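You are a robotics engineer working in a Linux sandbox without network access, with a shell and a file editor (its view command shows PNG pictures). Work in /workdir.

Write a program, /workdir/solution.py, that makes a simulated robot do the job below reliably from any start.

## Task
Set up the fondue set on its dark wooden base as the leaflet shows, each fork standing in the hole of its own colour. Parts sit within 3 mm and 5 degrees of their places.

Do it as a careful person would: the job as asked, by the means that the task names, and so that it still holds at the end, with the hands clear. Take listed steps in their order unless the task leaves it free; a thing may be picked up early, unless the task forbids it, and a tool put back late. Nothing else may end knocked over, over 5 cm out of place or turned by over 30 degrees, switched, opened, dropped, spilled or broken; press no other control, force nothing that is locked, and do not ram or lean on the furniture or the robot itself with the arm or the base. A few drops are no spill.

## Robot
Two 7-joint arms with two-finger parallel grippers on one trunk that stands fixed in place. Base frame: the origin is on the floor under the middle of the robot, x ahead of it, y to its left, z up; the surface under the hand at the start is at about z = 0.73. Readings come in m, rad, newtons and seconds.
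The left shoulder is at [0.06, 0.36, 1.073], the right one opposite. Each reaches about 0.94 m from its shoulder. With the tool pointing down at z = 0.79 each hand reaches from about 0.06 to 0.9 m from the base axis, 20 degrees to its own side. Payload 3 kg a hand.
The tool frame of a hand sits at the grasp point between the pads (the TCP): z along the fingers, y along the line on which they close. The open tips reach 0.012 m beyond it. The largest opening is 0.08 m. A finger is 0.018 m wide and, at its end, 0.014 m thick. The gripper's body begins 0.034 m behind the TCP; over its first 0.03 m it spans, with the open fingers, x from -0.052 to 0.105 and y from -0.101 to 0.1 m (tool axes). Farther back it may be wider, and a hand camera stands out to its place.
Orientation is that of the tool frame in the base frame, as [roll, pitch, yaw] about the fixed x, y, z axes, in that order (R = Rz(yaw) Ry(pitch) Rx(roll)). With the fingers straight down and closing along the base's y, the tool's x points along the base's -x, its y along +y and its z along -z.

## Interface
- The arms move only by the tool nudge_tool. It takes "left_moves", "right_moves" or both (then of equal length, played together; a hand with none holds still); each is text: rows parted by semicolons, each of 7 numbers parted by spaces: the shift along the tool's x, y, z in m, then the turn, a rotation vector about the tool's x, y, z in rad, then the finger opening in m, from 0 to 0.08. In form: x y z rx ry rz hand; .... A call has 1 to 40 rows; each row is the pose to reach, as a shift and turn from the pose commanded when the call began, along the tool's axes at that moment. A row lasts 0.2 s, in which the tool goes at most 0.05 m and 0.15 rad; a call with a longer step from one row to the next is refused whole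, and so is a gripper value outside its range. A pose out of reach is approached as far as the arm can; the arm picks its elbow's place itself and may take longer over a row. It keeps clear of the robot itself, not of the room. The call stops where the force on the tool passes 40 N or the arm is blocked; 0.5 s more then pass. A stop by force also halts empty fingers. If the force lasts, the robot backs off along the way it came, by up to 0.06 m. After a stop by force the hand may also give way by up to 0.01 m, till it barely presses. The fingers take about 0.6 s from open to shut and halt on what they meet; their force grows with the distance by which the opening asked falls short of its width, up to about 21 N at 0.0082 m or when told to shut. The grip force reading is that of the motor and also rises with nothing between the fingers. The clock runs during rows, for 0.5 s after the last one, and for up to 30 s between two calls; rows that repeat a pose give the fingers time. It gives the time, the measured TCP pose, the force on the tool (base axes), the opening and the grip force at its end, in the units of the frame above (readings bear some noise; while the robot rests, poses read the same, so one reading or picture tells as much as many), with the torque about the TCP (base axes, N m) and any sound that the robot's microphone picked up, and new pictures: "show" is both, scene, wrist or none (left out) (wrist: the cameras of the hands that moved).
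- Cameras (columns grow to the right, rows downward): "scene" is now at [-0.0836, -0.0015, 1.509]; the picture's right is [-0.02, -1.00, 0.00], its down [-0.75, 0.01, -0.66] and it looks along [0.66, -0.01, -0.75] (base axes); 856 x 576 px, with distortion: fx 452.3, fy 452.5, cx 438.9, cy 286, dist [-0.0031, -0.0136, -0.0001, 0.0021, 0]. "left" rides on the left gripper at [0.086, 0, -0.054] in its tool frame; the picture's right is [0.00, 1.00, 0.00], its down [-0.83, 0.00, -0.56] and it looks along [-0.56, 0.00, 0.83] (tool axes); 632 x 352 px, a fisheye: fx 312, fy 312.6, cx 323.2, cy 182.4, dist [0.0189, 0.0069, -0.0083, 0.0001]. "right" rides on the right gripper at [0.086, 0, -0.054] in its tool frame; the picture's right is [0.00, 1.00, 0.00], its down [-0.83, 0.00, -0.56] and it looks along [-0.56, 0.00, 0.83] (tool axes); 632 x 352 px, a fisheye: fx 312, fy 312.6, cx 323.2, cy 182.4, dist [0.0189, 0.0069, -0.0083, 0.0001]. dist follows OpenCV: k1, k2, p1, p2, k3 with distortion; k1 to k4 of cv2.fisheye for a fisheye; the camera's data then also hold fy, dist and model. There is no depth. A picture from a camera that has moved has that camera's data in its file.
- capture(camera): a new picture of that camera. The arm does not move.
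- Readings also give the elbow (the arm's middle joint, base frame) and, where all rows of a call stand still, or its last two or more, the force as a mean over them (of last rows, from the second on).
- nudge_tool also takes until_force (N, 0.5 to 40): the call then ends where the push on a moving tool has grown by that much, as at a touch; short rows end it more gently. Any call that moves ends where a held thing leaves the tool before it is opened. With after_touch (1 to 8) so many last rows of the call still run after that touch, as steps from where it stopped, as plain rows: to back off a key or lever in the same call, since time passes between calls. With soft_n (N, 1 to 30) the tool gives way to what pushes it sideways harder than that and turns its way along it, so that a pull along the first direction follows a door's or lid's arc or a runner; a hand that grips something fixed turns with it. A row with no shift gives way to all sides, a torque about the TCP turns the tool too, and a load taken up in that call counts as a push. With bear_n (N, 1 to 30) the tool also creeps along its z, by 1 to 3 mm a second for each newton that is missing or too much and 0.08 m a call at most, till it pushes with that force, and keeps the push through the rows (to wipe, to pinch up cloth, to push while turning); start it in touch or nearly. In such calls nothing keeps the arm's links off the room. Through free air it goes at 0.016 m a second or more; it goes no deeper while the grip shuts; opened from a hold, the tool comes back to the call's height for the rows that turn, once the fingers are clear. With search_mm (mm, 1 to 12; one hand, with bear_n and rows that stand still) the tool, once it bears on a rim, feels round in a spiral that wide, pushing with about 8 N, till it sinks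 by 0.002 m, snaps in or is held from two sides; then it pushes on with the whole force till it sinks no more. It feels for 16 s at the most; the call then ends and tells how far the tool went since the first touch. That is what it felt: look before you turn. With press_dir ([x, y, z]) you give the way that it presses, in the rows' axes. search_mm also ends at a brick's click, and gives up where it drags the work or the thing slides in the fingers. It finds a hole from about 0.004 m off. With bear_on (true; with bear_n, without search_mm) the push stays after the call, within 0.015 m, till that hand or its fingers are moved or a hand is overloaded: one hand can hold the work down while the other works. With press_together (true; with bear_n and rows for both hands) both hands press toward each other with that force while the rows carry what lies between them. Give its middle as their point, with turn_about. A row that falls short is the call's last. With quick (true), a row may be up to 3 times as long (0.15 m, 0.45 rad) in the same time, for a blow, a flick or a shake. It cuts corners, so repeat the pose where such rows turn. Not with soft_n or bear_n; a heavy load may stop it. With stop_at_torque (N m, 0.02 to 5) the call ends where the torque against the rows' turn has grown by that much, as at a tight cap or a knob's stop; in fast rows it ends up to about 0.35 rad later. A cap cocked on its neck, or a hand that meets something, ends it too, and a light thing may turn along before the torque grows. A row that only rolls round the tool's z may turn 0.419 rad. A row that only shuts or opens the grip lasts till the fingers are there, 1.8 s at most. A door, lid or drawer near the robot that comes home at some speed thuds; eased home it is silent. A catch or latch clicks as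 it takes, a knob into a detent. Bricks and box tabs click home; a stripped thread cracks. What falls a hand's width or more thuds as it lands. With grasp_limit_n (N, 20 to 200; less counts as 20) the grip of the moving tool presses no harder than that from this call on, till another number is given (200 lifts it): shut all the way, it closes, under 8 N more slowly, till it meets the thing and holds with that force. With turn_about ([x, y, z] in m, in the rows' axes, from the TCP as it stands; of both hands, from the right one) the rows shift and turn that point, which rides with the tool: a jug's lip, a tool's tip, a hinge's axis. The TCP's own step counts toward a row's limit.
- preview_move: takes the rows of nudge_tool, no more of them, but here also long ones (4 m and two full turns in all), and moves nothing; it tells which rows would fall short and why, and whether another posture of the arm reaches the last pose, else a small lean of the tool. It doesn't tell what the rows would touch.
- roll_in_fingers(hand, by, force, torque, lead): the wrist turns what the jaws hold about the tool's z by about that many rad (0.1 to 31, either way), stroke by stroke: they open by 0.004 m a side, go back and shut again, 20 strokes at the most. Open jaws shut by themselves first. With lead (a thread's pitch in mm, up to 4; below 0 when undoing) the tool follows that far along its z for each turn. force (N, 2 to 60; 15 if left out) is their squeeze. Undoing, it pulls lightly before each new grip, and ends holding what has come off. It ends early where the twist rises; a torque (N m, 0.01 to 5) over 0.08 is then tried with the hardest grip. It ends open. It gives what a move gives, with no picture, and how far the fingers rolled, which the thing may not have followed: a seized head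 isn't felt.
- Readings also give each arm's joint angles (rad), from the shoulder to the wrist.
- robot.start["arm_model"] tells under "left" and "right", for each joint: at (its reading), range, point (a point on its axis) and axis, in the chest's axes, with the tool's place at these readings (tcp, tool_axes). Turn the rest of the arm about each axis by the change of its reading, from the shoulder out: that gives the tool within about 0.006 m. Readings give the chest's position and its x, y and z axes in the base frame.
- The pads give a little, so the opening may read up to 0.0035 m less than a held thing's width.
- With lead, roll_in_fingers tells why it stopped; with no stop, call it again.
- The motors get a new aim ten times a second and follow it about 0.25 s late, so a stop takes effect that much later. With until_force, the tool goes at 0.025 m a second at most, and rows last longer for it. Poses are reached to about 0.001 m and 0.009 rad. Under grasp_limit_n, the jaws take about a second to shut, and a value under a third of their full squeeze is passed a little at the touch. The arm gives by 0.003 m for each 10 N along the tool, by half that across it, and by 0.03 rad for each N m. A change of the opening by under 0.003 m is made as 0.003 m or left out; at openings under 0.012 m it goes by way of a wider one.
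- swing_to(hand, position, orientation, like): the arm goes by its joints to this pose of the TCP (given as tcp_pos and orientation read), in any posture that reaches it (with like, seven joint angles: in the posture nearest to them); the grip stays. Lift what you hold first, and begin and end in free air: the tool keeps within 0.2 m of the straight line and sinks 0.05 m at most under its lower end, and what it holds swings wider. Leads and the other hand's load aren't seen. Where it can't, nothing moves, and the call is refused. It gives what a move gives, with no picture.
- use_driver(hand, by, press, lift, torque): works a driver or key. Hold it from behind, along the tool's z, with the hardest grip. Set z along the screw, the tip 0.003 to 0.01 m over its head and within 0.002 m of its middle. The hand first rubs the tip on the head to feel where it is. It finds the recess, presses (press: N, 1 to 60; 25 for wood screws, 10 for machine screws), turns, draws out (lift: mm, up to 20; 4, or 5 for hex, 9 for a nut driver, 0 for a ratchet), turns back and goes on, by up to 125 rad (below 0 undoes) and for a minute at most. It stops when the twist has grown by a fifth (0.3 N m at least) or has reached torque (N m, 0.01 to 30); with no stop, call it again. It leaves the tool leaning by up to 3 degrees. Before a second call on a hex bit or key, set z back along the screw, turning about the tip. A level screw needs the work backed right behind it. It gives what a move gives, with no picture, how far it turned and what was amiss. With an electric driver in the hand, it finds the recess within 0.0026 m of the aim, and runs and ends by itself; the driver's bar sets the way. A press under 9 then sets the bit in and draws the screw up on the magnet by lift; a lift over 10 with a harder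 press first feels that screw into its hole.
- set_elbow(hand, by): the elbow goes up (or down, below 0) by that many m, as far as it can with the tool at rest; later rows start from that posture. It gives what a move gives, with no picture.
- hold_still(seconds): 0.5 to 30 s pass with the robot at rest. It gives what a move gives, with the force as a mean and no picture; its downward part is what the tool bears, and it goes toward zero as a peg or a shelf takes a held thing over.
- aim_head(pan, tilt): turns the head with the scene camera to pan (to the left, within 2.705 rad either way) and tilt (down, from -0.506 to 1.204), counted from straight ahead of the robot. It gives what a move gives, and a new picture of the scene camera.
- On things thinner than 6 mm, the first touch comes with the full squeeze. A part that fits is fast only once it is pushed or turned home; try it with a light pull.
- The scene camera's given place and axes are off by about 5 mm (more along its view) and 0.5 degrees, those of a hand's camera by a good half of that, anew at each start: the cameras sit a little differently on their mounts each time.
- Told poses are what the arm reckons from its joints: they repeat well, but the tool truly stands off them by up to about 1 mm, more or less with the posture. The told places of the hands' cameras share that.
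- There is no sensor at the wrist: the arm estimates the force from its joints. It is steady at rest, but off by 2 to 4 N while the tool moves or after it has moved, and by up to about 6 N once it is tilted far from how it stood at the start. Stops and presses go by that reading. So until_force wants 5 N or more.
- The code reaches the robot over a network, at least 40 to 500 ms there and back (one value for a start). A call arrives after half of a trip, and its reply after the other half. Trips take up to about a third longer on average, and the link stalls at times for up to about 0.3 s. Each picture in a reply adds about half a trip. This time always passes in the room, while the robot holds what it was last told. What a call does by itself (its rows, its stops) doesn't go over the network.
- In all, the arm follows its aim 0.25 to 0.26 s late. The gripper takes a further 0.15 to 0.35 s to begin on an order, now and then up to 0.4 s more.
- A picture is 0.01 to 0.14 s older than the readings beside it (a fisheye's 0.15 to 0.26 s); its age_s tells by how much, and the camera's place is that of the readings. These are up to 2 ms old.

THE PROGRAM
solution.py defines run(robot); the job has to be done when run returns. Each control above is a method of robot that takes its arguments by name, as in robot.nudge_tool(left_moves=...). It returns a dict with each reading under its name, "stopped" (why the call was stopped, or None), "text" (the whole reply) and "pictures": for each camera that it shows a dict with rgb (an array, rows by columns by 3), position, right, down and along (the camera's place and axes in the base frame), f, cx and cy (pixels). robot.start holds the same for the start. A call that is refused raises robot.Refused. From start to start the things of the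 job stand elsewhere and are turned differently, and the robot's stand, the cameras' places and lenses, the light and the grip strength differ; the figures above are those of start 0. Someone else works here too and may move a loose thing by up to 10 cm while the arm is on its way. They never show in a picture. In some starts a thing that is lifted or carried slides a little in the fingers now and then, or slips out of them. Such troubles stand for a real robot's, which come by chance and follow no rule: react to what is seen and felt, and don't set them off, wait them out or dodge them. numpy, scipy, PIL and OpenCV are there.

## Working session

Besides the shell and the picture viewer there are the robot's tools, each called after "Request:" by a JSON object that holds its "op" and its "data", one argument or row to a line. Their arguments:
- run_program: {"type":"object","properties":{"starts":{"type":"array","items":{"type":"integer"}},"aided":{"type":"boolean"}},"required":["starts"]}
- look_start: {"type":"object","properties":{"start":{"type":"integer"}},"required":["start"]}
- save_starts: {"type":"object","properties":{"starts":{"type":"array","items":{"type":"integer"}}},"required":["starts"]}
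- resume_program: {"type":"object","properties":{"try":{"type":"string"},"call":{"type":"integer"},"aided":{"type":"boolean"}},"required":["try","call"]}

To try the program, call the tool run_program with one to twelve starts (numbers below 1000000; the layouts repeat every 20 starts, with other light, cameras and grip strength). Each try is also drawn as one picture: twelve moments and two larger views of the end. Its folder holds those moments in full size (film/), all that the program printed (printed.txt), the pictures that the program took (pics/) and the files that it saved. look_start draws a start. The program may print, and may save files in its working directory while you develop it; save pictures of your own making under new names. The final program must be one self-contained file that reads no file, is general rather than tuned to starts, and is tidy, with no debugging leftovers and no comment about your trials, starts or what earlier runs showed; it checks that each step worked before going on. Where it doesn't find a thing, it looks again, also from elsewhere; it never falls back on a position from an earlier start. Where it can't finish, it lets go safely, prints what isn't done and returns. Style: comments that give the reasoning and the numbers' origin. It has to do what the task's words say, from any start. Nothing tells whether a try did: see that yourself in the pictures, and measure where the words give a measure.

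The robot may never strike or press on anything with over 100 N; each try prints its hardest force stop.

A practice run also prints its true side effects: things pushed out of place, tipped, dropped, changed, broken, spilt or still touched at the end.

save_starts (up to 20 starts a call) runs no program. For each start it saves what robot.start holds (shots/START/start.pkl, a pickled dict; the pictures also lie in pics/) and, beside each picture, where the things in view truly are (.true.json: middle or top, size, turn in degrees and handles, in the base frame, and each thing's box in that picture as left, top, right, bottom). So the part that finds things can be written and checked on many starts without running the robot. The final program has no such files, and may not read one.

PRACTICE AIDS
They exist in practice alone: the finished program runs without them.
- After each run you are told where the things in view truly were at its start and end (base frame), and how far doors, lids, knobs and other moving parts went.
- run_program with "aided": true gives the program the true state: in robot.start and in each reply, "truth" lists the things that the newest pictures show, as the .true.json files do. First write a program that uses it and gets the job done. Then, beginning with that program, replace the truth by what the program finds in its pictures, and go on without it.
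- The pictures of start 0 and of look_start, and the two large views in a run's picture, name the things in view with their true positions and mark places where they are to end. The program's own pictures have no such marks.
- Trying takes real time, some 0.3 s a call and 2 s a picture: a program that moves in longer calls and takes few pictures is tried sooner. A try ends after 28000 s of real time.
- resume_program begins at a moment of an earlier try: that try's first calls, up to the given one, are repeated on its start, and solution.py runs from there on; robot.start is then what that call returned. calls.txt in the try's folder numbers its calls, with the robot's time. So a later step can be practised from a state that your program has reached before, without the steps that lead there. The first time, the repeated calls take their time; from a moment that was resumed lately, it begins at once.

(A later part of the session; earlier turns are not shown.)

```bash
cd /workdir; cat src/20_space.py
```

```text
# ---------------------------------------------------------------------------------------------
# The hands, and the room that they need
# ---------------------------------------------------------------------------------------------

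def fingers(opening):
    """Pad, slanted shank and root of both fingers, in the tool frame."""
    half = opening / 2
    left = [((-0.009, half, -0.012), (0.009, half + 0.014, 0.012)),
            ((-0.010, half + 0.002, -0.021), (0.010, half + 0.021, -0.012)),
            ((-0.010, half + 0.008, -0.034), (0.010, half + 0.027, -0.021))]
    return Solid(boxes=left + [((a[0], -b[1], a[2]), (b[0], -a[1], b[2])) for a, b in left])


def pad_outline(opening):
    """Edges of the black pads and of their white shanks, as the hand camera sees them. The sizes
    were fitted to pictures of many cameras, whose mounts' errors average out."""
    front, top, tip, seam, back = 0.00875, -0.00595, 0.009, 0.0092, 0.0141
    pieces = []
    for mirror in ((1, 1, 1), (1, -1, 1)):
        for a, b, outward, contrast, count in (
                ((front, seam, top + 0.002), (front, seam, tip - 0.002), Y, DARK_INSIDE, 14),
                ((0.007, seam - 0.001, top), (-0.007, seam - 0.001, top), Y, DARK_INSIDE, 10),
                ((front, 0.001, tip), (front, seam - 0.001, tip), Z, DARK_INSIDE, 8),
                ((front, seam + 0.001, tip), (front, back - 0.001, tip), Z, ANY, 3),
                ((front, 0.002, top), (front, seam - 0.001, top), -Z, ANY, 6),
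                ((front, back, top + 0.004), (front, back, tip - 0.002), Y, ANY, 10)):
            a, b = (np.add(p, opening / 2 * Y) * mirror for p in (a, b))
            pieces.append(line(a, b, outward * mirror, contrast, count))
    return Edges.join(pieces)


# The hand in its tool frame, measured in side views: the body; then the box on its back, the
# camera, its strut, and the arm's last link.
PALM = ((-0.024, -0.103, -0.112), (0.024, 0.103, -0.034))
HAND = Solid([(0.046, 0.046, -0.20, -0.107)],
             [PALM, ((-0.053, -0.018, -0.082), (-0.025, 0.018, -0.040)),
              ((0.078, -0.017, -0.082), (0.112, 0.017, -0.046)),
              ((0.024, -0.007, -0.098), (0.078, 0.007, -0.070))])
HAND_SKIN = HAND.points(0.014)
# The hand camera's nominal place on the tool: it looks 34.2 degrees back toward the fingers.
CAMERA_MOUNT = Pose((0.086, 0, -0.054), rot(-0.5971 * Y) @ rot(np.pi / 2 * Z))

# The clearance that is ample, (sideways, below). The wrist's is large because the arm picks its
# elbow's place itself, which moves the wrist by a few cm.
AMPLE_FINGERS, AMPLE_HAND, AMPLE_WRIST = (0.0075, 0.003), (0.02, 0.012), (0.04, 0.04)
AMPLE_UNDER_WAY = (0.015, 0.015)


class HeightMap:
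    """How high the things on the table stand at each place. The hand always comes from above,
    so whatever is under a thing's top counts as solid. `clutter` is a second such map, of things
    whose heights are only guessed."""

    CELL = 0.0025
    ORIGIN = np.array([0.0, -1.0])
    SHAPE = (520, 800)

    def __init__(self, level, clutter=None):
        self.heights = np.full(self.SHAPE, level, np.float32)
        self.clutter = clutter or self
        self.grown = {}

    @classmethod
    def places(cls, z):
        xy = np.moveaxis(np.indices(cls.SHAPE), 0, -1) * cls.CELL + cls.ORIGIN
        return np.dstack([xy, np.full(cls.SHAPE, z)])

    @classmethod
    def cells(cls, points):
        return tuple(np.clip(((points[..., i] - float(cls.ORIGIN[i])) / cls.CELL + 0.5)
                             .astype(np.int32), 0, cls.SHAPE[i] - 1) for i in range(2))

    def add(self, points):
        """Raises the map to these surface points, which lie closer together than its cells."""
        np.maximum.at(self.heights, self.cells(points), points[:, 2].astype(np.float32))
        self.grown = {}

    def within(self, margin):
        """The map of the greatest heights within `margin`."""
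        radius = int(round(margin / self.CELL))
        if radius not in self.grown:
            disc = cv2.getStructuringElement(cv2.MORPH_ELLIPSE, (2 * radius + 1,) * 2)
            self.grown[radius] = cv2.dilate(self.heights, disc)
        return self.grown[radius]

    def gap(self, points, margin=0.0):
        """How far each set of points (..., n, 3) stands above everything within `margin`."""
        return np.min(points[..., 2] - self.within(margin)[self.cells(points)], -1)

    def room(self, points, ample):
        """Clearance of each set of points as a share of `ample`: 1 at most, and below 0 where
        they are inside something."""
        cells, (sideways, below) = self.cells(points), ample
        gaps = {share: np.min(points[..., 2] - self.within(share * sideways)[cells], -1)
                for share in (0.33, 0.67, 1.0)}
        return np.max([np.minimum(share, gap / below) for share, gap in gaps.items()], 0)


# ---------------------------------------------------------------------------------------------
# The arms
# ---------------------------------------------------------------------------------------------

DOWN = np.diag([-1.0, 1.0, -1.0])
FULL_OPENING = 0.08
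# Lengths from the arm model: TCP to the wrist's level, the wrist's sideways step, shoulder to
# elbow, elbow to wrist, and the angle by which the forearm's axis misses the elbow.
WRIST_BACK, WRIST_STEP, UPPER_ARM, FOREARM, FOREARM_SKEW = 0.207, 0.088, 0.3266, 0.3928, 0.2116
LONGEST_REACH = 0.708           # 11 mm short of the stretched arm
# Wrist and forearm, as the head camera shows them, are covered by balls of 52 mm radius. Their
# centres: (along the wrist's hinge toward the other arm, back along the forearm).
WRIST_BALLS = ((0, 0), (0.04, 0), (0.08, 0), (0.075, 0.06), (0.055, 0.12), (0.02, 0.18), (0, 0.24))
WRIST_DOME = 0.052 * np.concatenate([ring_points(np.sin(t), -np.cos(t), count)
                                     for t, count in ((0, 1), (0.5, 6), (1.0, 10), (1.5, 12))])


def tool_turn(yaw, lean=0.0):
    """Fingers down, camera behind them when seen along `yaw`; lean tips them away from it."""
    return rot(yaw * Z) @ rot(-lean * Y) @ DOWN


class Posture:
    """Where wrist and forearm stand for tool poses (p, R), with the elbow up."""

    def __init__(self, arm, p, R):
        z = R[..., 2]
        hub = p - WRIST_BACK * z
        outward = unit((hub - arm.shoulder) * [1, 1, 0])
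        forearm = unit(outward - 0.5 * Z)
        for _ in range(4):
            step = unit(forearm - np.sum(forearm * z, -1, keepdims=True) * z)
            wrist = hub - WRIST_STEP * step
            reach = np.linalg.norm(wrist - arm.shoulder, axis=-1, keepdims=True)
            ahead = (wrist - arm.shoulder) / reach
            up = unit(Z - ahead[..., 2:] * ahead)
            cosine = (FOREARM ** 2 + reach ** 2 - UPPER_ARM ** 2) / (2 * FOREARM * reach)
            slope = np.arccos(np.clip(cosine, -1, 1)) + FOREARM_SKEW
            forearm = np.cos(slope) * ahead - np.sin(slope) * up
        self.wrist, self.forearm, self.reach = wrist, forearm, reach[..., 0]
        slope -= FOREARM_SKEW
        self.elbow = wrist - FOREARM * (np.cos(slope) * ahead - np.sin(slope) * up)
        self.hinge = -arm.mirror * np.cross(z, step)
        bend = (np.arccos(np.clip(np.sum(forearm * z, -1), -1, 1))
                * np.sign(np.sum(step * outward, -1)))
        # The last joint reads 0 with the camera toward the wrist; the two arms are mirrored.
        roll = arm.mirror * np.arctan2(np.sum(step * R[..., 1], -1), -np.sum(step * R[..., 0], -1))
        middle, half_range = np.mean(arm.roll_range), np.ptp(arm.roll_range) / 2
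        self.roll = middle + wrap(roll - middle)
        # 1 is comfortable and 0 the limit: of the arm's length, of folding it (0.26 m), of the
        # wrist coming straight (its two rolls then line up), and of the last joint's range.
        self.ease = np.minimum.reduce([
            (LONGEST_REACH - self.reach) / 0.03, (self.reach - 0.26) / 0.04,
            (bend - 0.25) / 0.2, (half_range - 0.25 - np.abs(self.roll - middle)) / 0.2,
            np.ones_like(self.reach)])

    def skin(self):
        """Points on the underside of the wrist and of the forearm's last 0.24 m."""
        centres = [self.wrist + a * self.hinge - b * self.forearm for a, b in WRIST_BALLS]
        points = np.stack(centres, -2)[..., None, :] + WRIST_DOME
        return points.reshape(*self.reach.shape, len(centres) * len(WRIST_DOME), 3).astype(np.float32)


def straight(poses, stride):
    """Rows that lead from pose to pose in even steps of at most `stride` m, or 5 rad for each m
    of it."""
    efforts = np.cumsum([0] + [max(np.linalg.norm(b.p - a.p), 1e-9,
                                   np.linalg.norm(rotvec(a.R.T @ b.R)) / 5) / stride
                               for a, b in zip(poses, poses[1:])])
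    marks = np.interp(np.linspace(0, efforts[-1], int(efforts[-1]) + 2)[1:-1], efforts,
                      np.arange(len(poses)))
    return [poses[int(mark)].toward(poses[int(mark) + 1], mark % 1) for mark in marks] + [poses[-1]]


class Trouble(Exception):
    """Something did not go as planned; the text says what."""


class Arm:
    """One arm with its hand camera. Every move is reckoned from the measured pose, so that the
    small steady gap between that and the commanded one drops out."""

    def __init__(self, robot, side):
        self.robot, self.side = robot, side
        self.mirror = -1 if side == "left" else 1
        start = robot.start
        model = start["arm_model"][side]
        self.shoulder = np.add(start["chest position"], model["point"][0])
        self.roll_range = model["range"][6]
        self.take_readings(start)
        self.opening = FULL_OPENING
        self.mount_error, self.mount_support = Pose(), 0.0

    def take_readings(self, reply):
        self.reply = reply
        angles = reply[self.side + "_orientation"]
        self.pose = Pose(reply[self.side + "_tcp_pos"],
                         Rotation.from_euler("xyz", angles).as_matrix())
        self.width = reply[self.side + "_gripper_width"]

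    def run(self, poses, show=False, **options):
        """Plays these poses as rows. Tells whether a touch that was asked for ended them."""
        origin = self.pose
        while poses:
            steps = [origin.inv() @ pose for pose in poses[:40]]
            turns = [rotvec(step.R) for step in steps]
            # A rotation vector flips at half a turn, so a call ends well before that.
            count = next((i for i, t in enumerate(turns) if np.linalg.norm(t) > 2.6), len(turns))
            rows = [" ".join(f"{v:.6f}" for v in (*step.p, *turn, self.opening))
                    for step, turn in zip(steps[:count], turns)]
            if show and count == len(poses):
                options["show"] = "wrist"
            try:
                reply = self.robot.nudge_tool(**{self.side + "_moves": ";".join(rows)}, **options)
            except self.robot.Refused as refusal:
                raise Trouble(f"a move was refused: {refusal}") from refusal
            self.take_readings(reply)
            stopped = reply["stopped"] or ""
            if "as much as was asked" in stopped or "it sank" in stopped:
                return True
            if stopped or "out of reach" in reply["text"]:
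                raise Trouble(stopped or f"the {self.side} arm fell short")
            origin, poses = poses[count - 1], poses[count:]
        return False

    def glide(self, goal, stride=0.015, show=False, **options):
        """A straight move at `stride` m a row. The arm follows 0.25 s late and a picture is as
        much older again, so two rows that stand still come before one."""
        return self.run(straight([self.pose, goal], stride) + [goal] * (2 * show), show, **options)

    def follow(self, route):
        """Plays a route and gives the view from its end."""
        self.run(route + route[-1:] * 2, show=True)
        return self.view()

    def set_opening(self, opening):
        if opening != self.opening:
            self.opening = opening
            self.run([self.pose] * 3)

    def raise_elbow(self):
        """The elbow can sink over many moves. From 2 cm on, that takes the wrist further from its
        reckoned place than the clearance allows for."""
        lack = Posture(self, self.pose.p, self.pose.R).elbow[2] - self.reply[self.side + "_elbow"][2]
        if lack > 0.02:
            with suppress(self.robot.Refused):
                self.take_readings(self.robot.set_elbow(hand=self.side, by=float(lack)))

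    @property
    def twisted(self):
        """Passing over the shoulder can leave its two rolls half a turn from where they belong,
        and so against their limits."""
        return abs(self.reply[self.side + "_joint angles"][2]) > np.pi / 2

    def straighten(self, like):
        """Takes up the posture nearest to these joint angles, if the elbow has strayed."""
        reckoned = Posture(self, self.pose.p, self.pose.R).elbow
        if self.twisted or np.linalg.norm(reckoned - self.reply[self.side + "_elbow"]) > 0.05:
            with suppress(self.robot.Refused):
                self.take_readings(self.robot.swing_to(
                    hand=self.side, position=list(self.reply[self.side + "_tcp_pos"]),
                    orientation=list(self.reply[self.side + "_orientation"]), like=like))

    def is_near(self, goal):
        off = self.pose.inv() @ goal
        return np.linalg.norm(off.p) < 0.02 and np.linalg.norm(rotvec(off.R)) < 0.2

    def holds(self, part):
        return self.opening == 0 and part.widths[0] < self.width < part.widths[1]

    def view(self):
        """The hand camera's picture, from the last reply if it came with one."""
        picture = self.reply.get("pictures", {}).get(self.side)
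        if picture is None:
            picture = self.robot.capture(camera=self.side)["pictures"][self.side]
        view = View(picture)
        self.pose = view.pose @ CAMERA_MOUNT.inv()
        view.pose, view.arm = view.pose @ self.mount_error, self
        view.screens = [(self.pose, fingers(self.width)), (self.pose, Solid(boxes=[PALM]))]
        return view

    def calibrate(self):
        """Finds how the camera sits on its mount from where it sees the wide open fingers, whose
        place is known. The try in which most of their outline agreed is kept."""
        view, pads = self.view(), pad_outline(self.width)
        view.pose, view.screens = CAMERA_MOUNT, []
        # The mount is off by some 3 mm and 0.25 degrees, and more along the line of sight.
        guess = Guess(Pose(), [0.003, 0.003, 0.004, 0.004, 0.004, 0.004], CAMERA_MOUNT)
        fit = search([view], lambda eye: pads, guess)
        if fit.support > self.mount_support:
            self.mount_error = CAMERA_MOUNT.inv() @ fit.pose.inv() @ CAMERA_MOUNT
            self.mount_support = fit.support

    def score(self, heights, p, R, *openings):
        """How well the arm can stand at many tool poses: the least of its ease and of the
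        clearances of fingers (at these openings), hand and wrist, each 1 where ample."""
        score = Posture(self, p, R).ease
        for skin, ample in (*((fingers(opening).points(0.007), AMPLE_FINGERS) for opening in openings),
                            (HAND_SKIN, AMPLE_HAND), (None, AMPLE_WRIST)):
            ok = score > 0
            points = Posture(self, p[ok], R[ok]).skin() if skin is None else carried(skin, p[ok], R[ok])
            score[ok] = np.minimum(score[ok], heights.room(points, ample))
        return score
```

```bash
cd /workdir; cat src/10_core.py; cat dev/harness.py; cat dev/ed.py dev/lib.py dev/brief.sh
```

```text
import copy
import itertools
from contextlib import suppress
from functools import partial

import cv2
import numpy as np
from scipy.optimize import linear_sum_assignment
from scipy.spatial import KDTree
from scipy.spatial.transform import Rotation

X, Y, Z = np.eye(3)


# ---------------------------------------------------------------------------------------------
# Poses
# ---------------------------------------------------------------------------------------------

def unit(v):
    v = np.asarray(v, float)
    return v / (np.linalg.norm(v, axis=-1, keepdims=True) + 1e-12)


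def rot(vector):
    """Rotation matrix of a rotation vector."""
    return cv2.Rodrigues(np.asarray(vector, float))[0]


def rotvec(matrix):
    return Rotation.from_matrix(matrix).as_rotvec()


def wrap(angle, period=2 * np.pi):
    return (angle + period / 2) % period - period / 2


def heading(angle):
    return np.array([np.cos(angle), np.sin(angle), 0.0])


def swing(a, b):
    """The smallest rotation that takes direction a to direction b."""
    axis = np.cross(a, b)
    return rot(unit(axis) * np.arctan2(np.linalg.norm(axis), np.dot(a, b)))


class Pose:
    """A rigid placement: `a @ b` chains two, `a(points)` carries points into a's parent frame."""

    def __init__(self, p=(0, 0, 0), R=None):
        self.p = np.array(p, float)
        self.R = np.eye(3) if R is None else np.array(R, float)

    def __matmul__(self, other):
        return Pose(self.p + self.R @ other.p, self.R @ other.R)

    def __call__(self, points):
        return np.asarray(points, float) @ self.R.T + self.p

    def inv(self):
        return Pose(-self.R.T @ self.p, self.R.T)

    def shifted(self, by):
        return Pose(self.p + by, self.R)

    def stepped(self, x):
        """Shifted by x[:3] and turned about its own origin by x[3:], both in its own axes."""
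        return self @ Pose(x[:3], rot(x[3:6]))

    def toward(self, other, share):
        return Pose(self.p + share * (other.p - self.p),
                    self.R @ rot(share * rotvec(self.R.T @ other.R)))

    @property
    def axis(self):
        return self.R[:, 2]

    @property
    def tilt(self):
        return np.arccos(np.clip(self.R[2, 2], -1, 1))

    @property
    def yaw(self):
        level = swing(self.axis, Z) @ self.R
        return np.arctan2(level[1, 0], level[0, 0])


def upright(p, yaw=0.0):
    return Pose(p, rot(yaw * Z))


def spun(pose, angle):
    """Turned about its own axis."""
    return pose @ Pose(R=rot(angle * Z))


def carried(points, p, R):
    """Points (n, 3) placed at each of many poses (p, R)."""
    turned = np.matmul(points.astype(np.float32), np.swapaxes(R, -1, -2).astype(np.float32))
    return turned + p[..., None, :].astype(np.float32)


def grid(*spans):
    """All points of a grid about zero; each span is (half of its length, step)."""
    ticks = [np.arange(-round(half / step), round(half / step) + 1) * step for half, step in spans]
    return np.stack(np.meshgrid(*ticks, indexing="ij"), -1)


def ring_points(radius, z, count, at=(0, 0)):
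    angles = (np.arange(count) + 0.5) * 2 * np.pi / count
    return np.column_stack([at[0] + radius * np.cos(angles), at[1] + radius * np.sin(angles),
                            np.full(count, z)])


class Solid:
    """A body made of tubes about its z axis (inner radius, outer radius, bottom, top) and of
    boxes (low corner, high corner)."""

    def __init__(self, tubes=(), boxes=()):
        self.tubes = np.array(tubes, float).reshape(-1, 4)
        self.boxes = np.array(boxes, float).reshape(-1, 2, 3)

    def points(self, gap):
        """Points on its faces, at most `gap` apart."""
        def ticks(a, b):
            return np.linspace(a, b, int(np.ceil((b - a) / gap)) + 1)

        found = []
        for inner, outer, z0, z1 in self.tubes:
            levels = [(r, z) for r in ticks(inner, outer) for z in (z0, z1)]
            levels += [(r, z) for r in (inner, outer) if r for z in ticks(z0, z1)[1:-1]]
            found += [ring_points(r, z, int(2 * np.pi * r / gap) + 1) for r, z in levels]
        for box, flat in itertools.product(self.boxes, range(3)):
            spans = [box[:, i] if i == flat else ticks(*box[:, i]) for i in range(3)]
            found.append(np.stack(np.meshgrid(*spans), -1).reshape(-1, 3))
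        return np.concatenate(found)

    def hides(self, points, eye, skin=0.0005):
        """Whether the lines from `points` to `eye` pass deeper than `skin` through the body."""
        p = points[:, None]
        d = eye - p + 1e-12
        a, b = (self.boxes[:, 0] + skin - p) / d, (self.boxes[:, 1] - skin - p) / d
        in_box = np.maximum(np.minimum(a, b).max(-1), 0) < np.minimum(np.maximum(a, b).min(-1), 1)
        inner, outer, z0, z1 = self.tubes.T
        a, b = (z0 + skin - p[..., 2]) / d[..., 2], (z1 - skin - p[..., 2]) / d[..., 2]
        enter, leave = np.maximum(np.minimum(a, b), 0), np.minimum(np.maximum(a, b), 1)
        closest = -np.sum(p[..., :2] * d[..., :2], -1) / np.sum(d[..., :2] ** 2, -1)
        first, last, least = (np.hypot(p[..., 0] + t * d[..., 0], p[..., 1] + t * d[..., 1])
                              for t in (enter, leave, np.clip(closest, enter, leave)))
        in_tube = (enter < leave) & (least < outer - skin) & (np.maximum(first, last) > inner + skin)
        return in_box.any(1) | in_tube.any(1)


# ---------------------------------------------------------------------------------------------
# Pictures, and fitting models to their edges
# ---------------------------------------------------------------------------------------------

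class View:
    """A picture with its lens, its camera's pose (axes: right, down, along) and the placed
    solids that may stand in the line of sight."""

    def __init__(self, picture):
        self.rgb = np.asarray(picture["rgb"], np.float32)
        self.smooth = cv2.GaussianBlur(self.rgb, (0, 0), 0.7)
        self.focal = np.array([picture["f"], picture.get("fy", picture["f"])], float)
        self.centre = np.array([picture["cx"], picture["cy"]], float)
        self.dist = np.array(picture.get("dist", np.zeros(5)), float)
        self.fisheye = picture.get("model") == "fisheye"
        axes = np.column_stack([picture["right"], picture["down"], picture["along"]])
        u, _, vt = np.linalg.svd(axes)
        self.pose = Pose(picture["position"], u @ vt)
        self.arm = None
        self.screens = []

    def behind(self, screens):
        view = copy.copy(self)
        view.screens = self.screens + screens
        return view

    def project(self, points):
        local = (np.asarray(points) - self.pose.p) @ self.pose.R
        x, y, z = local[..., 0], local[..., 1], local[..., 2]
        k = self.dist
        if self.fisheye:
            r = np.hypot(x, y) + 1e-12
            t = np.minimum(np.arctan2(r, z), 1.6)
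            t2 = t * t
            s = t * (1 + t2 * (k[0] + t2 * (k[1] + t2 * (k[2] + t2 * k[3])))) / r
            u, v = x * s, y * s
        else:
            z = np.maximum(z, 1e-3)
            x, y = x / z, y / z
            r2 = np.minimum(x * x + y * y, 2.5)
            s = 1 + r2 * (k[0] + r2 * (k[1] + r2 * k[4]))
            u = x * s + 2 * k[2] * x * y + k[3] * (r2 + 2 * x * x)
            v = y * s + k[2] * (r2 + 2 * y * y) + 2 * k[3] * x * y
        return np.stack([u, v], -1) * self.focal + self.centre

    def read(self, pixels):
        """The colours at these pixel positions, interpolated."""
        flat = np.asarray(pixels, np.float32).reshape(-1, 2)
        padded = np.zeros(((len(flat) // 1024 + 1) * 1024, 2), np.float32)
        padded[:len(flat)] = flat
        out = cv2.remap(self.smooth, padded.reshape(-1, 1024, 2), None, cv2.INTER_LINEAR,
                        borderMode=cv2.BORDER_REPLICATE)
        return out.reshape(-1, 3)[:len(flat)].reshape(np.shape(pixels)[:-1] + (3,))

    def frames(self, pixels):
        """Which pixels lie in the picture; a fisheye's corners are black from 1.1 f on."""
        size = np.array(self.rgb.shape[1::-1])
        inside = np.all((pixels > 3) & (pixels < size - 4), -1)
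        if self.fisheye:
            inside &= np.linalg.norm(pixels - self.centre, axis=-1) < 1.1 * self.focal[0]
        return inside

    def sees(self, points):
        seen = self.frames(self.project(points))
        for pose, solid in self.screens:
            inverse = pose.inv()
            seen[seen] = ~solid.hides(inverse(points[seen]), inverse(self.pose.p))
        return seen

    def colours(self, points):
        """The colours of those points that are in sight."""
        return self.read(self.project(points[self.sees(points)]))


def tint_of(colours):
    """How colours depart from grey, whatever their brightness; the 10 added keep grain out."""
    logs = np.log(colours + 10)
    return logs - logs.mean(-1, keepdims=True)


# An edge's contrast is the colour weighting that rises from its inner side to its outer side.
# One whose weights sum to zero is a hue: then any step counts, provided that the tint rises so.
ANY = np.zeros(3)
DARK_INSIDE = np.ones(3) / np.sqrt(3)
BRIGHT_INSIDE = -DARK_INSIDE


class Edges:
    """Sample points on a model's edges, each with its tangent, outward direction and contrast."""

    FIELDS = ("points", "tangents", "outward", "contrast")

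    def __init__(self, points, tangents, outward, contrast=ANY):
        self.points = np.asarray(points, float)
        self.tangents, self.outward, self.contrast = (
            np.broadcast_to(a, self.points.shape) for a in (tangents, outward, contrast))

    @staticmethod
    def join(pieces):
        return Edges(*(np.concatenate([getattr(piece, name) for piece in pieces])
                       for name in Edges.FIELDS))

    def only(self, keep):
        return Edges(*(getattr(self, name)[keep] for name in self.FIELDS))

    def placed(self, pose):
        return Edges(pose(self.points), self.tangents @ pose.R.T, self.outward @ pose.R.T,
                     self.contrast)


def circle(radius, z, contrast=ANY, count=48, at=(0, 0)):
    outward = ring_points(1, 0, count)
    return Edges(ring_points(radius, z, count, at), np.cross(Z, outward), outward, contrast)


def line(a, b, outward, contrast=ANY, count=12):
    a, b = np.array(a, float), np.array(b, float)
    return Edges(np.linspace(a, b, count), unit(b - a), outward, contrast)


def flanks(radius, z0, z1, eye, contrast=ANY, count=12):
    """The two outlines of a cylinder about the z axis, as seen from the point `eye`. Seen end on
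    they get fewer points, about one for each pixel, lest one spot of the picture count many times."""
    bearing = np.arctan2(eye[1], eye[0])
    spread = np.arccos(min(radius / max(np.hypot(eye[0], eye[1]), 1e-6), 1.0))
    pieces = []
    for side in (heading(bearing + spread), heading(bearing - spread)):
        a, b = radius * side + z0 * Z, radius * side + z1 * Z
        pixels = int(300 * np.linalg.norm(unit(a - eye) - unit(b - eye))) + 1
        pieces.append(line(a, b, side, contrast, min(count, pixels) * (spread > 0.3)))
    return Edges.join(pieces)


def rim(radius, z, wall, face, eye, contrast=ANY, crease=None, count=48):
    """Where a round wall (1: it faces outward, -1: inward) meets a flat face (1: up, -1: down).

    Where just one of the two is seen, the rim stands against the background with `contrast`;
    where both are, it is a crease, which counts only if its contrast (from face to wall) is given.
    """
    ring = circle(radius, z, count=count)
    sight = eye - ring.points
    wall_seen, face_seen = wall * np.sum(ring.outward * sight, 1) > 0, face * sight[:, 2] > 0
    both = (wall_seen & face_seen)[:, None]
    edges = Edges(ring.points, ring.tangents, wall * ring.outward + np.where(both, -face, face) * Z,
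                  np.where(both, ANY if crease is None else crease, contrast))
    return edges.only((wall_seen != face_seen) | (both[:, 0] & (crease is not None)))


def fillet(radius, z, face, rounding, eye, contrast=ANY, count=48):
    """The outline of a rounded edge between an outer wall and a face (1: up, -1: down)."""
    ring = circle(radius - rounding, z - face * rounding, count=count)
    sight = eye - ring.points
    out, up = np.sum(ring.outward * sight, 1), face * sight[:, 2]
    # The angle, from the wall's normal toward the face's, at which the line of sight grazes it.
    graze = np.arccos(np.minimum(rounding / np.hypot(out, up), 1))
    angle = wrap(np.arctan2(up, out) + np.where(out > up, graze, -graze))[:, None]
    normals = np.cos(angle) * ring.outward + np.sin(angle) * face * Z
    edges = Edges(ring.points + rounding * normals, unit(np.cross(normals, sight)), normals, contrast)
    return edges.only((angle[:, 0] > 0) & (angle[:, 0] < np.pi / 2))


def box_outline(low, high, eye, contrast=ANY, gap=0.004, rounding=0.0):
    """The edges of a box that stand against the background; they may be rounded."""
    low, high, axes = np.add(low, rounding), np.subtract(high, rounding), np.eye(3)
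    pieces = []
    for i, j, k in ((0, 1, 2), (1, 2, 0), (2, 0, 1)):
        for sj, sk in itertools.product((-1, 1), repeat=2):
            corner = sj * axes[j] + sk * axes[k]
            middle = (low + high + corner * (high - low)) / 2
            if (sj * (eye - middle)[j] > 0) != (sk * (eye - middle)[k] > 0):
                outward = unit(np.cross(axes[i], eye - middle))
                outward *= np.sign(outward @ corner)
                middle, half = middle + rounding * outward, (high - low)[i] / 2
                pieces.append(line(middle - half * axes[i], middle + half * axes[i], outward,
                                   contrast, int(2 * half / gap) + 1))
    return Edges.join(pieces)


def edges_in_sight(view, outline, pose):
    """The model's edges that the view can see at this pose (in the model's frame), their
    normals in the picture, and their share of all the edges that face the camera."""
    edges = outline(pose.inv()(view.pose.p))
    seen = view.sees(pose(edges.points))
    edges = edges.only(seen)
    placed = edges.placed(pose)
    pixels = view.project(placed.points)
    along = unit(view.project(placed.points + 1e-4 * placed.tangents) - pixels)
    normals = np.column_stack([along[:, 1], -along[:, 0]])
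    out = view.project(placed.points + 1e-4 * placed.outward) - pixels
    normals *= np.where(np.sum(normals * out, 1) < 0, -1, 1)[:, None]
    return edges, normals, seen.sum() / max(len(seen), 1)


def edge_rise(inner, outer, contrast):
    """The step between the colours on an edge's two sides (..., 3), and the same as a share of
    their brightness. That makes an edge in the shade count like one in the light; the 25 grey
    levels added keep the grain of dark areas from counting."""
    step = outer - inner
    size, weighted = np.sqrt(np.einsum("...c,...c", step, step)), np.abs(contrast.sum(-1)) > 1e-4
    if np.any(contrast.any(-1) & ~weighted):
        gain = np.einsum("...c,...c", tint_of(outer) - tint_of(inner), contrast)
        size *= np.where(contrast.any(-1), np.clip(gain / 0.05, 0, 1), 1)
< truncated lines 356-487 >
...: pickle.dump((c[0],c[1],r),f)
    def __getattr__(s,name):
        def call(**k):
            s.n+=1; r=getattr(s.r,name)(**k); s.save((name,k,r))
            if r.get('truth'): s.truth=r['truth']
            s.last=r
            side='left' if 'left_moves' in k else 'right' if 'right_moves' in k else None
            if side:
                o={a:b for a,b in k.items() if 'moves' not in a and a!='press_dir'}
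                extra=r['text'] if (r['stopped'] and 'as much as was asked' not in r['stopped']) or 'search_mm' in k or 'out of reach' in r['text'] or 'hear' in r['text'] or 'sound' in r['text'] else ''
                print('   #%d t%.0f %s rows %d %s -> p %s F %s w %.1f %s %s'%(s.n,r['clock'],side[0].upper(),k[side+'_moves'].count(';')+1,o,_mm(r[side+'_tcp_pos']),np.round(r[side+'_contact_force'],1),r[side+'_gripper_width']*1e3,('TOUCH ' if r['stopped'] else '')+_elbow(r,side),extra[:420].replace('\n',' | ')),flush=True)
            else: print('   #%d %s %s'%(s.n,name,k),flush=True)
            return r
        return call
_P=None;_J=None;_V=[]
def _kind_of(outline): return getattr(outline,'__self__',None)
_search=search
_Q=[None];_MUTE=[False]
def _log(fit,v,k,guess,tag=''):
    name=k.name if k else 'base'; g=guess.at(np.zeros(6)); t=''
    if k and _P.truth:
        c=fit.pose(k.middle); T=[u for u in _P.truth if _NAMES.get(u['name']) is type(k)]
        if T: u=min(T,key=lambda u:np.linalg.norm(c-u['centre'])); t='| vs truth %s tilt %.1f yaw %.1f'%(_mm(c-u['centre']),u['tilt'],u['yaw'])
    if k and k.period: a,b=k.marks_found(v,fit.pose); tag+=' marks %.2f/%d'%(a/max(b,1),b)
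    if k and not k.shows(v,fit): tag+=' NOSHOW'
    print('      fit[%d] %s sup %.2f view %.2f p %s d %s tilt %.1f yaw %.1f%s %s'%(len(_V),name,fit.support,fit.in_view,_mm(fit.pose.p),_mm(fit.pose.p-g.p),np.degrees(fit.pose.tilt),np.degrees(fit.pose.yaw),tag,t),flush=True)
    _V.append(0); pickle.dump(dict(call=_P.n,name=name,tint=getattr(k,'tint',None),askew=getattr(k,'askew',False),held=k is not None and k.pose is None,gR=k.gripped.R if k and k.gripped else None,support=fit.support,pose=(fit.pose.p,fit.pose.R),guess=(g.p,g.R),sigma=guess.sigma,frame=(guess.frame.p,guess.frame.R),cam=(v.pose.p,v.pose.R),screens=[(p.p,p.R,so.tubes,so.boxes) for p,so in v.screens]),_FF); _FF.flush()
def search(views,outline,guess):
    fit=_search(views,outline,guess); v=views[0]; k=_kind_of(outline)
    if v.fisheye and (k or outline is base_marks):
        if _Q[0] is not None: _Q[0].append((fit,v,k,guess))
        else: _log(fit,v,k,guess)
    return fit
_fr=fit_round
def fit_round(view,part,pose,*a):
    old,_Q[0]=_Q[0],[]
    try: fit=_fr(view,part,pose,*a)
    finally: _Q[0]=old
    if view.fisheye and old is None: _log(fit,view,part,Guess(pose,np.ones(6)))
    return fit
_sh=Job.see_held
def _see(s,arm,view,part,**k):
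    _Q[0]=q=[]; old=part.in_hand
    try: _sh(s,arm,view,part,**k)
    finally: _Q[0]=None
    pose=arm.pose@part.in_hand; b=max(q,key=lambda f:f[0].merit)[0]
    _log(rate(view,part.outline,pose),view,part,Guess(arm.pose@old,np.ones(6)),' %s tcp %s best %.2f %s'%('kept' if part.in_hand is old else 'held',_mm(part.in_hand.inv().p),b.support,_mm(b.pose.p-pose.p)))
Job.see_held=_see
_plan=Job.plan
def _show(pl,tag): print('   %s %s %s score %.2f merit %.2f lean %.0f%s grip %s target %s'%(tag,pl.part.name,pl.arm.side,pl.score,pl.merit,np.degrees(np.arccos(-pl.tool.axis[2])),' HANDOVER' if pl.to_hand_over else ' LAY' if pl.sideways else '',_mm((pl.source.inv()@pl.tool).p,0),_mm((_J.table.base.inv()@pl.target).p,0)))
def _pl(s,*a,**k): pl=_plan(s,*a,**k); _show(pl,'plan'); return pl
Job.plan=_pl
_grasp=Job.grasp
def _gr(s,pl): _show(pl,'GRASP'); _grasp(s,pl)
Job.grasp=_gr
_find=Table.find
def _fi(s,view,part,*a):
    _Q[0]=[]; t=time.process_time(); _MUTE[0]=True
    try: ok=_find(s,view,part,*a)
    finally: _Q[0]=None; _MUTE[0]=False
    print('   find %s %s %.0fs'%(part.name,ok,time.process_time()-t))
    if ok:
        v=view.behind(s.screens(part)); g=Guess(s.base@part.pose,np.full(6,1e-5)); _log(refine([v],part.outline,g,reaches=(1.5,)),v,part,g,' FOUND')
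    return ok
Table.find=_fi
_ff=fit_rod
def fit_rod(view,part,pose,sg):
    old,_Q[0]=_Q[0],[]
    try: fit=_ff(view,part,pose,sg)
    finally: _Q[0]=old
    if old is None: _log(fit,view,part,Guess(pose,np.ones(6)),' loose')
    return fit
# ---- practice drops: OPTS['drop'] maps a part's name to the shares of its carries at which the fingers open
_COUNT={}
_follow=Arm.follow
_insert=Job.insert
_DROP=[None]
def _ins(s,arm,part,target):
    q=OPTS.get('drop',{}).get(part.name,[]); n=_COUNT.get(part.name,0)
    if not part.fallen and not getattr(part,'tried_drop',0):
        part.tried_drop=1
        _COUNT[part.name]=n+1
        if n<len(q) and q[n] is not None: _DROP[0]=q[n]
    _insert(s,arm,part,target)
def _fo(arm,route):
    if _DROP[0] is None or arm.opening: return _follow(arm,route)
    share,_DROP[0]=_DROP[0],None; k=max(int(share*len(route)),1); arm.run(route[:k]); w=arm.width
    arm.opening=min(w+.014,.08); arm.run(straight([arm.pose,route[min(k+1,len(route)-1)]],.012)+[route[min(k+1,len(route)-1)]]*2); arm.set_opening(0.0)
    print('PRACTICE DROP'); raise Trouble('practice drop')
Job.insert=_ins; Arm.follow=_fo
_lay=Job.lay_out_steps
def _l(s):
    _lay(s)
    if OPTS.get('only'): s.steps=[p for i,p in enumerate(s.steps) if i in OPTS['only']]
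Job.lay_out_steps=_l
def _pz(p): return None if p is None else (p.p,p.R)
def _zp(p): return None if p is None else Pose(*p)
_carry=Job.carry
def _ca(s,part):
    T=s.table; ix=T.parts.index
    pickle.dump(dict(base=_pz(T.base),leaflet=_pz(T.leaflet),clutter=T.clutter,head=_pz(s.head_error),arms=[(_pz(a.mount_error),a.opening) for a in s.arms],steps=[ix(p) for p in s.steps],
        parts=[dict(kind=type(p).__name__,pose=_pz(p.pose),seat=_pz(p.seat),tint=getattr(p,'tint',None),allowed=p.allowed,lost=p.lost,fallen=p.fallen,askew=p.askew,rests=[ix(q) for q in p.rests_on]) for p in T.parts]),open('state_%03d.pkl'%_P.n,'wb'))
    _carry(s,part)
Job.carry=_ca
def _restore(s,path):
    d=pickle.load(open(path,'rb')); T=s.table=Table(_zp(d['base']),Pose()); T.leaflet=_zp(d['leaflet']); T.clutter=d['clutter']; s.head_error=_zp(d['head'])
    for a,(m,o) in zip(s.arms,d['arms']): a.mount_error=_zp(m); a.opening=o
    T.parts=[globals()[q['kind']](_zp(q['pose'])) for q in d['parts']]
    for p,q in zip(T.parts,d['parts']): p.seat=_zp(q['seat']); p.tint=q['tint']; p.allowed=q['allowed']; p.lost=q['lost']; p.fallen=q['fallen']; p.askew=q.get('askew',False); p.rests_on=[T.parts[i] for i in q['rests']]
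    s.steps=[T.parts[i] for i in d['steps']]
if OPTS.get('state'):
    def _w(s):
        _restore(s,OPTS['state'])
        for p in s.steps[:OPTS.get('upto',14)]:
            try: s.assemble([p])
            except Trouble as t: print('GAVE UP',t)
    Job.work=_w
elif OPTS.get('goon'):
    _asm=Job.assemble
    def _a(s,steps):
        if steps is not s.steps: return _asm(s,steps)
        for p in steps:
            try: _asm(s,[p])
            except Trouble as t: print('GAVE UP',t)
    Job.assemble=_a
elif OPTS.get('only'):
    def _w(s):
        s.survey(); s.lay_out_steps(); s.assemble(s.steps)
    Job.work=_w
def _trace(name):
    f=getattr(Job,name)
    def g(s,*a,**k):
        print('%s %s'%(name.upper(),' '.join(x.name for x in a if isinstance(x,Part))),flush=True); r=f(s,*a,**k)
        if name in('carry',):
            p=[x for x in a if isinstance(x,Part)][0]
            if p.pose is not None and p.seat is not None: o=p.seat.inv()@p.pose; print('   => %s off %s tilt %.1f yaw %.1f misfit %s'%(p.name,_mm(o(p.middle)-p.middle),np.degrees(o.tilt),np.degrees(o.yaw),round(p.misfit,2)))
        return r
    setattr(Job,name,g)
for _n in('survey','seek','assign_forks','hand_over','insert','carry','review','stand'):
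    if hasattr(Job,_n): _trace(_n)
_init=Job.__init__
def _i(s,r):
    global _J; _J=s; _init(s,r)
Job.__init__=_i
_cal=Arm.calibrate
def _c(s): _cal(s); print('   calib',s.side,'%.2f'%s.mount_support,_mm(s.mount_error.p),np.round(rotvec(s.mount_error.R),4))
Arm.calibrate=_c
_T=[]
def _ti(s,*a): Exception.__init__(s,*a); _T.append('#%d %s'%(_P.n,'SLIP' if 'left the tool' in str(a[0])[:90] else str(a[0])[:48]))
Trouble.__init__=_ti
_run=run
def run(robot):
    global _P,_FF
    import sys; out=sys.stdout; sys.stdout=open('log.txt','w')
    _P=_Proxy(robot); _FF=open('fits.pkl','wb'); t=time.time(); tb=''
    try: _run(_P)
    except Exception: tb=traceback.format_exc(); print(tb)
    print('END calls %d real %.0f s cpu %.0f s'%(_P.n,time.time()-t,time.process_time()))
    sys.stdout.close(); sys.stdout=out
    print(tb[-700:],'TROUBLES',', '.join(_T),'misfits',' '.join('%s%.1f'%(p.name[:2],p.misfit) for p in _J.steps),[l for l in open('log.txt') if l.startswith('Not done')])
def sub(path,a,b,count=1):
    s=open(path).read(); assert a in s,(path,a[:60]); open(path,'w').write(s.replace(a,b,count))
def cut(path,a,b,new):
    s=open(path).read(); i=s.index(a); j=s.index(b,i) if b else len(s); open(path,'w').write(s[:i]+new+s[j:])
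C,S,K,T,M,J=['/workdir/src/%s.py'%n for n in ('10_core','20_space','30_kit','40_table','50_moves','60_job')]
import pickle,sys,glob,json,time
from PIL import Image,ImageDraw
for f in sorted(glob.glob('/workdir/src/*.py')): exec(compile(open(f).read(),f,'exec'))
CUP,CROWN,LEG,RING,POT,COLLAR,FORK=Cup(),Crown(),Leg(),Ring(),Pot(),Collar(),Fork()
np.set_printoptions(suppress=True,linewidth=200)
def mm(v,n=1): return np.round(np.asarray(v)*1e3,n)
def matched(v,outline,pose,reach=2):
    e,n,_=edges_in_sight(v,outline,pose); P=v.project(pose(e.points)); f,w=match_edges(v,P,n,e.contrast,reach); return e,P,n,f,w
def overlay(v,items,size=600,pad=12,box=None):
    M=[matched(v,o,p) for o,p in items]; U=np.concatenate([m[1] for m in M]) if M else []
    if box is None:
        lo,hi=(U.min(0)-pad,U.max(0)+pad) if len(U) else (np.zeros(2),np.array(v.rgb.shape[1::-1])); c=(lo+hi)/2; h=(hi-lo).max()/2; box=[int(c[0]-h),int(c[1]-h),int(c[0]-h)+int(2*h),int(c[1]-h)+int(2*h)]
    k=size/(box[2]-box[0]); im=Image.fromarray(v.rgb.astype(np.uint8)).crop(box).resize((size,int(k*(box[3]-box[1]))),Image.BICUBIC); D=ImageDraw.Draw(im)
    r=1.3 if k>1.5 else .6
    for e,P,n,f,w in M:
        for u,o in zip(P,(w>0.3)&(np.abs(np.sum((f-P)*n,1))<1)): x,y=(u+.5-box[:2])*k; D.ellipse((x-r,y-r,x+r,y+r),fill=(0,255,0) if o else (255,0,255))
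    return im.rotate(180) if v.fisheye else im
def sheet(ims,cols,out='/tmp/a.png',tags=None):
    w=max(i.width for i in ims);h=max(i.height for i in ims); W=Image.new('RGB',(w*cols,h*-(-len(ims)//cols)))
    for k,i in enumerate(ims):
        if tags: ImageDraw.Draw(i).text((3,3),str(tags[k]),fill=(255,255,0))
        W.paste(i,((k%cols)*w,(k//cols)*h))
    W.save(out)
class FakeRobot:
    def __init__(s,start): s.start=start; s.Refused=KeyError
def start_of(n): return pickle.load(open(f'/workdir/shots/{n}/start.pkl','rb'))
def truth_of(n):
    T=[]
    for c in ['scene','left','right']:
        for t in json.load(open(f'/workdir/shots/{n}/pics/000_{c}.true.json'))['things']:
            if not any(u['name']==t['name'] and u['centre']==t['centre'] for u in T): T.append(t)
    return T
NAMES={'burner cup':CUP,'burner crown':CROWN,'stand leg':LEG,'pot ring':RING,'cheese pot':POT,'splash collar':COLLAR,'fondue fork':FORK}
def piece_fit(obs,kind,fixed=()):
    """obs: (view,pose). Joint fit of a radial and axial offset per outline piece, poses free."""
    rows=[];n=len(kind.edges(Z)); J=[];r=[];W=[];cnt=np.zeros(n)
    for oi,(v,pose) in enumerate(obs):
        eye=pose.inv()(v.pose.p)
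        for pi,pc in enumerate(kind.edges(eye)):
            pc=pc.only(~kind.hides(pc.points,eye)); e,P,nn,f,w=matched(v,lambda _:pc,pose,3)
            if not len(P): continue
            d=np.sum((f-P)*nn,1); j=np.zeros((len(P),2*n+6*len(obs))); s=lambda q:np.sum((v.project(q)-P)*nn,1)/1e-5
            j[:,2*pi]=s(pose(e.points+1e-5*unit(e.outward*[1,1,0]))); j[:,2*pi+1]=s(pose(e.points+1e-5*Z))
            for a in range(6): j[:,2*n+6*oi+a]=s(pose.stepped(1e-5*np.eye(6)[a])(e.points))
            J.append(j);r.append(d);W.append(w);cnt[pi]+=len(d); rows+= [pi]*len(d)
    J=np.concatenate(J);r=np.concatenate(r);W=np.concatenate(W);rows=np.array(rows); x=np.zeros(J.shape[1])
    sg=np.r_[np.full(2*n,.002),np.tile([.003,.003,.003,.05,.05,.05],len(obs))]; sg[list(fixed)]=1e-6
    for sc in (2,1.5,1,.7,.5,.5):
        w=W/(1+((r-J@x)/sc)**2)**2; x=np.linalg.solve(J.T@(w[:,None]*J)+np.diag(sg**-2.),J.T@(w*r))
    for pi in range(n): m=rows==pi; print('   piece',pi,'out %+.2f z %+.2f'%tuple(x[2*pi:2*pi+2]*1e3),'n',m.sum(),'sup %.2f'%np.mean(W[m]*(np.abs(r-J@x)[m]<1)),'mad %.2f'%np.median(np.abs(r-J@x)[m]))
def true_base(n):
    T=truth_of(n%20)+truth_of(n%20+20); b=[t for t in T if t['name']=='pot ring'][0]
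    return upright([*b['centre'][:2],0.739],np.radians(b['yaw']))@Pose([0.33,0.018,0])
def true_things(n):
    T=[]
    for t in truth_of(n%20)+truth_of(n%20+20):
        if not any(u['name']==t['name'] and np.linalg.norm(np.subtract(u['centre'],t['centre']))<.01 for u in T): T.append(t)
    return T
def calls_of(run):
    out=[]
    for n in sorted(glob.glob(f'/workdir/runs/{run}/calls_*.pkl')):
        f=open(n,'rb')
        while True:
            try: out.append(pickle.load(f))
            except EOFError: break
    for c in out:
        for p in c[2]['pictures'].values(): p['rgb']=cv2.imdecode(np.frombuffer(p['rgb'],np.uint8),-1)
    return out
def fits_of(run):
    out=[];f=open(glob.glob(f'/workdir/runs/{run}/fits.pkl')[0],'rb')
    while True:
        try: out.append(pickle.load(f))
        except EOFError: return out
def pose_of(r,s): return Pose(r[s+'_tcp_pos'],Rotation.from_euler('xyz',r[s+'_orientation']).as_matrix())
def view_of(C,f):
    r=C[f['call']][2]; cam=Pose(*f['cam']); pic=min((p for k,p in r['pictures'].items()),key=lambda p:np.linalg.norm(p['position']-cam.p)); v=View(pic); v.pose=cam
    v.screens=[(Pose(p,R),Solid(t,b)) for p,R,t,b in f['screens']]; return v
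KINDS={k.name:k for k in NAMES.values()}
def part_of(f):
    k=type(KINDS[f['name']])()
    if f.get('tint') is not None: k.tint=f['tint']
    k.askew=f.get('askew',False); k.pose=None if f.get('held') else Pose(); k.gripped=Pose(R=f.get('gR'))
    return k
def outline_of(f): return base_marks if f['name']=='base' else part_of(f).outline
def guess_of(f): return Guess(Pose(*f['guess']),f['sigma'],Pose(*f['frame']))
#!/bin/bash
# brief.sh RUN FROM TO: decisions only
awk -v a=$2 -v b=$3 '/^   #[0-9]+/{n=substr($1,2)+0} n>=a && n<=b {if ($0 ~ /^   #/) {if ($0 ~ /TOUCH|reach/) print} else print "#" n, $0}' /workdir/runs/$1/log.txt | grep -v "fit.* base sup\|REVIEW\|^#[0-9]* *$" | sed "s/'until_force': /uf/; s/'show': 'wrist'/pic/; s/  */ /g; s/ d \[[^]]*\]//; s/ best .* marks/ marks/; s/ merit [-0-9.]*//; s/ clock:.*//; s/vs truth//; s/fork //" | cut -c1-${4:-150}
```

```bash
cd /workdir; sed -n 350,472p src/10_core.py; head -14 dev/harness.py; cp -r src src_ctx10
```

```text
    levels added keep the grain of dark areas from counting."""
    step = outer - inner
    size, weighted = np.sqrt(np.einsum("...c,...c", step, step)), np.abs(contrast.sum(-1)) > 1e-4
    if np.any(contrast.any(-1) & ~weighted):
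        gain = np.einsum("...c,...c", tint_of(outer) - tint_of(inner), contrast)
        size *= np.where(contrast.any(-1), np.clip(gain / 0.05, 0, 1), 1)
    rise = np.where(weighted, np.einsum("...c,...c", step, contrast), size)
    return rise, rise / ((outer + inner) @ np.full(3, 1 / 6) + 25)


def score_edges(view, pixels, normals, contrast, gap):
    """From 0 to 1, how well sets of edge points (..., n, 2) lie within `gap` pixels of edges."""
    _, strength = edge_rise(view.read(pixels - gap * normals), view.read(pixels + gap * normals),
                            contrast)
    found = np.tanh(np.maximum(strength, 0) / 0.4) * view.frames(pixels)
    return found.sum(-1) / max(len(normals), 1)


def match_edges(view, pixels, normals, contrast, reach):
    """Looks for each edge point up to `reach` pixels along its normal. Gives the pixels found
    and a weight from 0 (nothing there) to 1 (a clear edge)."""
    along = np.column_stack([-normals[:, 1], normals[:, 0]])
    steps = np.arange(-np.ceil(reach) - 1.5, np.ceil(reach) + 1.6, 0.5)
    probes = pixels[:, None] + steps[None, :, None] * normals[:, None]
    profile = np.mean([view.read(probes + s * along[:, None]) for s in (-1, 0, 1)], 0)
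    rise, strength = edge_rise(profile[:, :-4], profile[:, 4:], contrast[:, None])
    steps, left, mid, right = steps[3:-3], rise[:, :-2], rise[:, 1:-1], rise[:, 2:]
    peaks = np.where((mid >= left) & (mid > right), np.maximum(strength[:, 1:-1], 0), 0)
    best = np.argmax(np.sqrt(peaks) * np.exp(-0.5 * (steps / reach) ** 2), 1)
    rows = np.arange(len(pixels))
    a, b, c = left[rows, best], mid[rows, best], right[rows, best]
    offset = steps[best] + 0.5 * np.clip(0.5 * (a - c) / (a - 2 * b + c - 1e-9), -0.5, 0.5)
    return pixels + offset[:, None] * normals, np.clip((peaks[rows, best] - 0.04) / 0.12, 0, 1)


class Fit:
    """A fitted pose, the share of its visible edges that were found in place (support), the
    share that was visible, and a merit that also counts against straying from the guess."""

    def __init__(self, pose, support, in_view, oddness):
        self.pose, self.support, self.in_view = pose, support, in_view
        self.merit = support * min(in_view / 0.3, 1) - 0.004 * oddness


class Guess:
    """A pose and how far it may be off: three shifts and three turns (0 for what is known), in
    the axes and about the origin of `frame`, which is the pose itself if left out."""

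    def __init__(self, pose, sigma, frame=None):
        self.frame = frame or pose
        self.relative = self.frame.inv() @ pose
        self.sigma = np.asarray(sigma, float)
        self.free = np.flatnonzero(self.sigma)

    def at(self, x):
        return self.frame.stepped(x) @ self.relative

    def oddness(self, x):
        return np.sum((x[..., self.free] / self.sigma[self.free]) ** 2, -1)


def refine(views, outline, guess, x=None, reaches=(4, 2.5, 2, 1.5)):
    """Moves a model from guess.at(x) until its edges lie on those of the pictures.

    outline(eye) gives the model's edges in its own frame for a camera at `eye` in that frame.
    """
    x = np.zeros(6) if x is None else x.copy()
    free, sigma = guess.free, guess.sigma[guess.free]
    for reach in reaches:
        pose, matches, weights, shares = guess.at(x), [], [], []
        for view in views:
            edges, normals, share = edges_in_sight(view, outline, pose)
            found, weight = match_edges(view, view.project(pose(edges.points)), normals,
                                        edges.contrast, reach)
            matches.append((view, edges.points, found, normals))
            weights.append(weight)
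            shares.append(share)

        def misses(x):
            pose = guess.at(x)
            return np.concatenate([np.sum((view.project(pose(points)) - found) * normals, 1)
                                   for view, points, found, normals in matches])

        weight, miss = np.concatenate(weights), misses(x)
        slopes = np.column_stack([(misses(x + 1e-5 * np.eye(6)[i]) - miss) / 1e-5 for i in free])
        step = np.zeros(len(free))
        for scale in (reach / 2, reach / 3, reach / 4, reach / 4):
            # Neighbouring points share their errors, so each counts as good to one pixel only.
            w = weight / (1 + ((miss + slopes @ step) / scale) ** 2) ** 2
            step = -np.linalg.solve(slopes.T @ (w[:, None] * slopes) + np.diag(sigma ** -2.0),
                                    slopes.T @ (w * miss) + x[free] / sigma ** 2)
        x[free] += step
    support = np.sum(weight * (np.abs(misses(x)) < 1.0)) / max(len(weight), 1)
    return Fit(guess.at(x), support, max(shares), guess.oddness(x))


def rate(view, outline, pose):
    """The fit of a model at just this pose."""
    return refine([view], outline, Guess(pose, np.full(6, 1e-6)), reaches=(1.5,))


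def search(views, outline, guess):
    """Like refine, for a guess that may be many pixels off: a population of poses drawn from
    it is bred toward the pictures' edges, and its best is refined beside the guess itself."""
    random, count, kept = np.random.default_rng(0), 500, 40
    best = np.zeros((1, 6))
    for round_, gap in enumerate((4, 4, 3, 3, 2, 2, 1.5, 1.5)):
        if round_:
            a, b, c = best[random.integers(len(best), size=(3, count))]
            x = a + random.random((count, 1)) * (b - c) * 0.7
            x += random.normal(size=x.shape) * guess.sigma * 0.15 * 0.7 ** round_
        else:
            x = random.normal(size=(3 * count, 6)) * guess.sigma
        x = np.concatenate([best, x])
        turns, scores = Rotation.from_rotvec(x[:, 3:]).as_matrix(), -0.003 * guess.oddness(x)
        for view in views:
            edges, normals, _ = edges_in_sight(view, outline, guess.at(best[0] * (round_ > 3)))
            some = slice(None, None, len(normals) // 100 + 1)
            points = guess.frame(carried(guess.relative(edges.points[some]), x[:, :3], turns))
            scores += score_edges(view, view.project(points), normals[some], edges.contrast[some], gap)
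        best = x[np.argsort(-scores)[:kept]]
    fits = [refine(views, outline, guess, x) for x in (None, best[0])]
    return max(fits, key=lambda fit: fit.merit)


# ======================= DEV HARNESS (not part of the final program) =======================
import pickle, time, traceback, json, os
np.set_printoptions(suppress=True, linewidth=220)
_NAMES={'burner cup':Cup,'burner crown':Crown,'stand leg':Leg,'pot ring':Ring,'cheese pot':Pot,'splash collar':Collar,'fondue fork':Fork}
def _mm(v,n=1): return np.round(np.asarray(v,float)*1e3,n)
def _elbow(r,side):
    a=[a for a in _J.arms if a.side==side][0]; R=Rotation.from_euler('xyz',r[side+'_orientation']).as_matrix(); d=np.array(r[side+'_elbow'])-Posture(a,np.array(r[side+'_tcp_pos']),R).elbow
    return 'e%d/%d'%(np.linalg.norm(d)*1e3,d[2]*1e3)
class _Proxy:
    def __init__(s,robot): s.r=robot; s.start=robot.start; s.Refused=robot.Refused; s.n=0; s.log=[]; s.truth=robot.start.get('truth'); s.save(('start',{},robot.start))
    def save(s,c):
        r=dict(c[2]); r['pictures']={k:dict(p,rgb=cv2.imencode('.png',np.asarray(p['rgb']))[1].tobytes()) for k,p in (r.get('pictures') or {}).items()}
```

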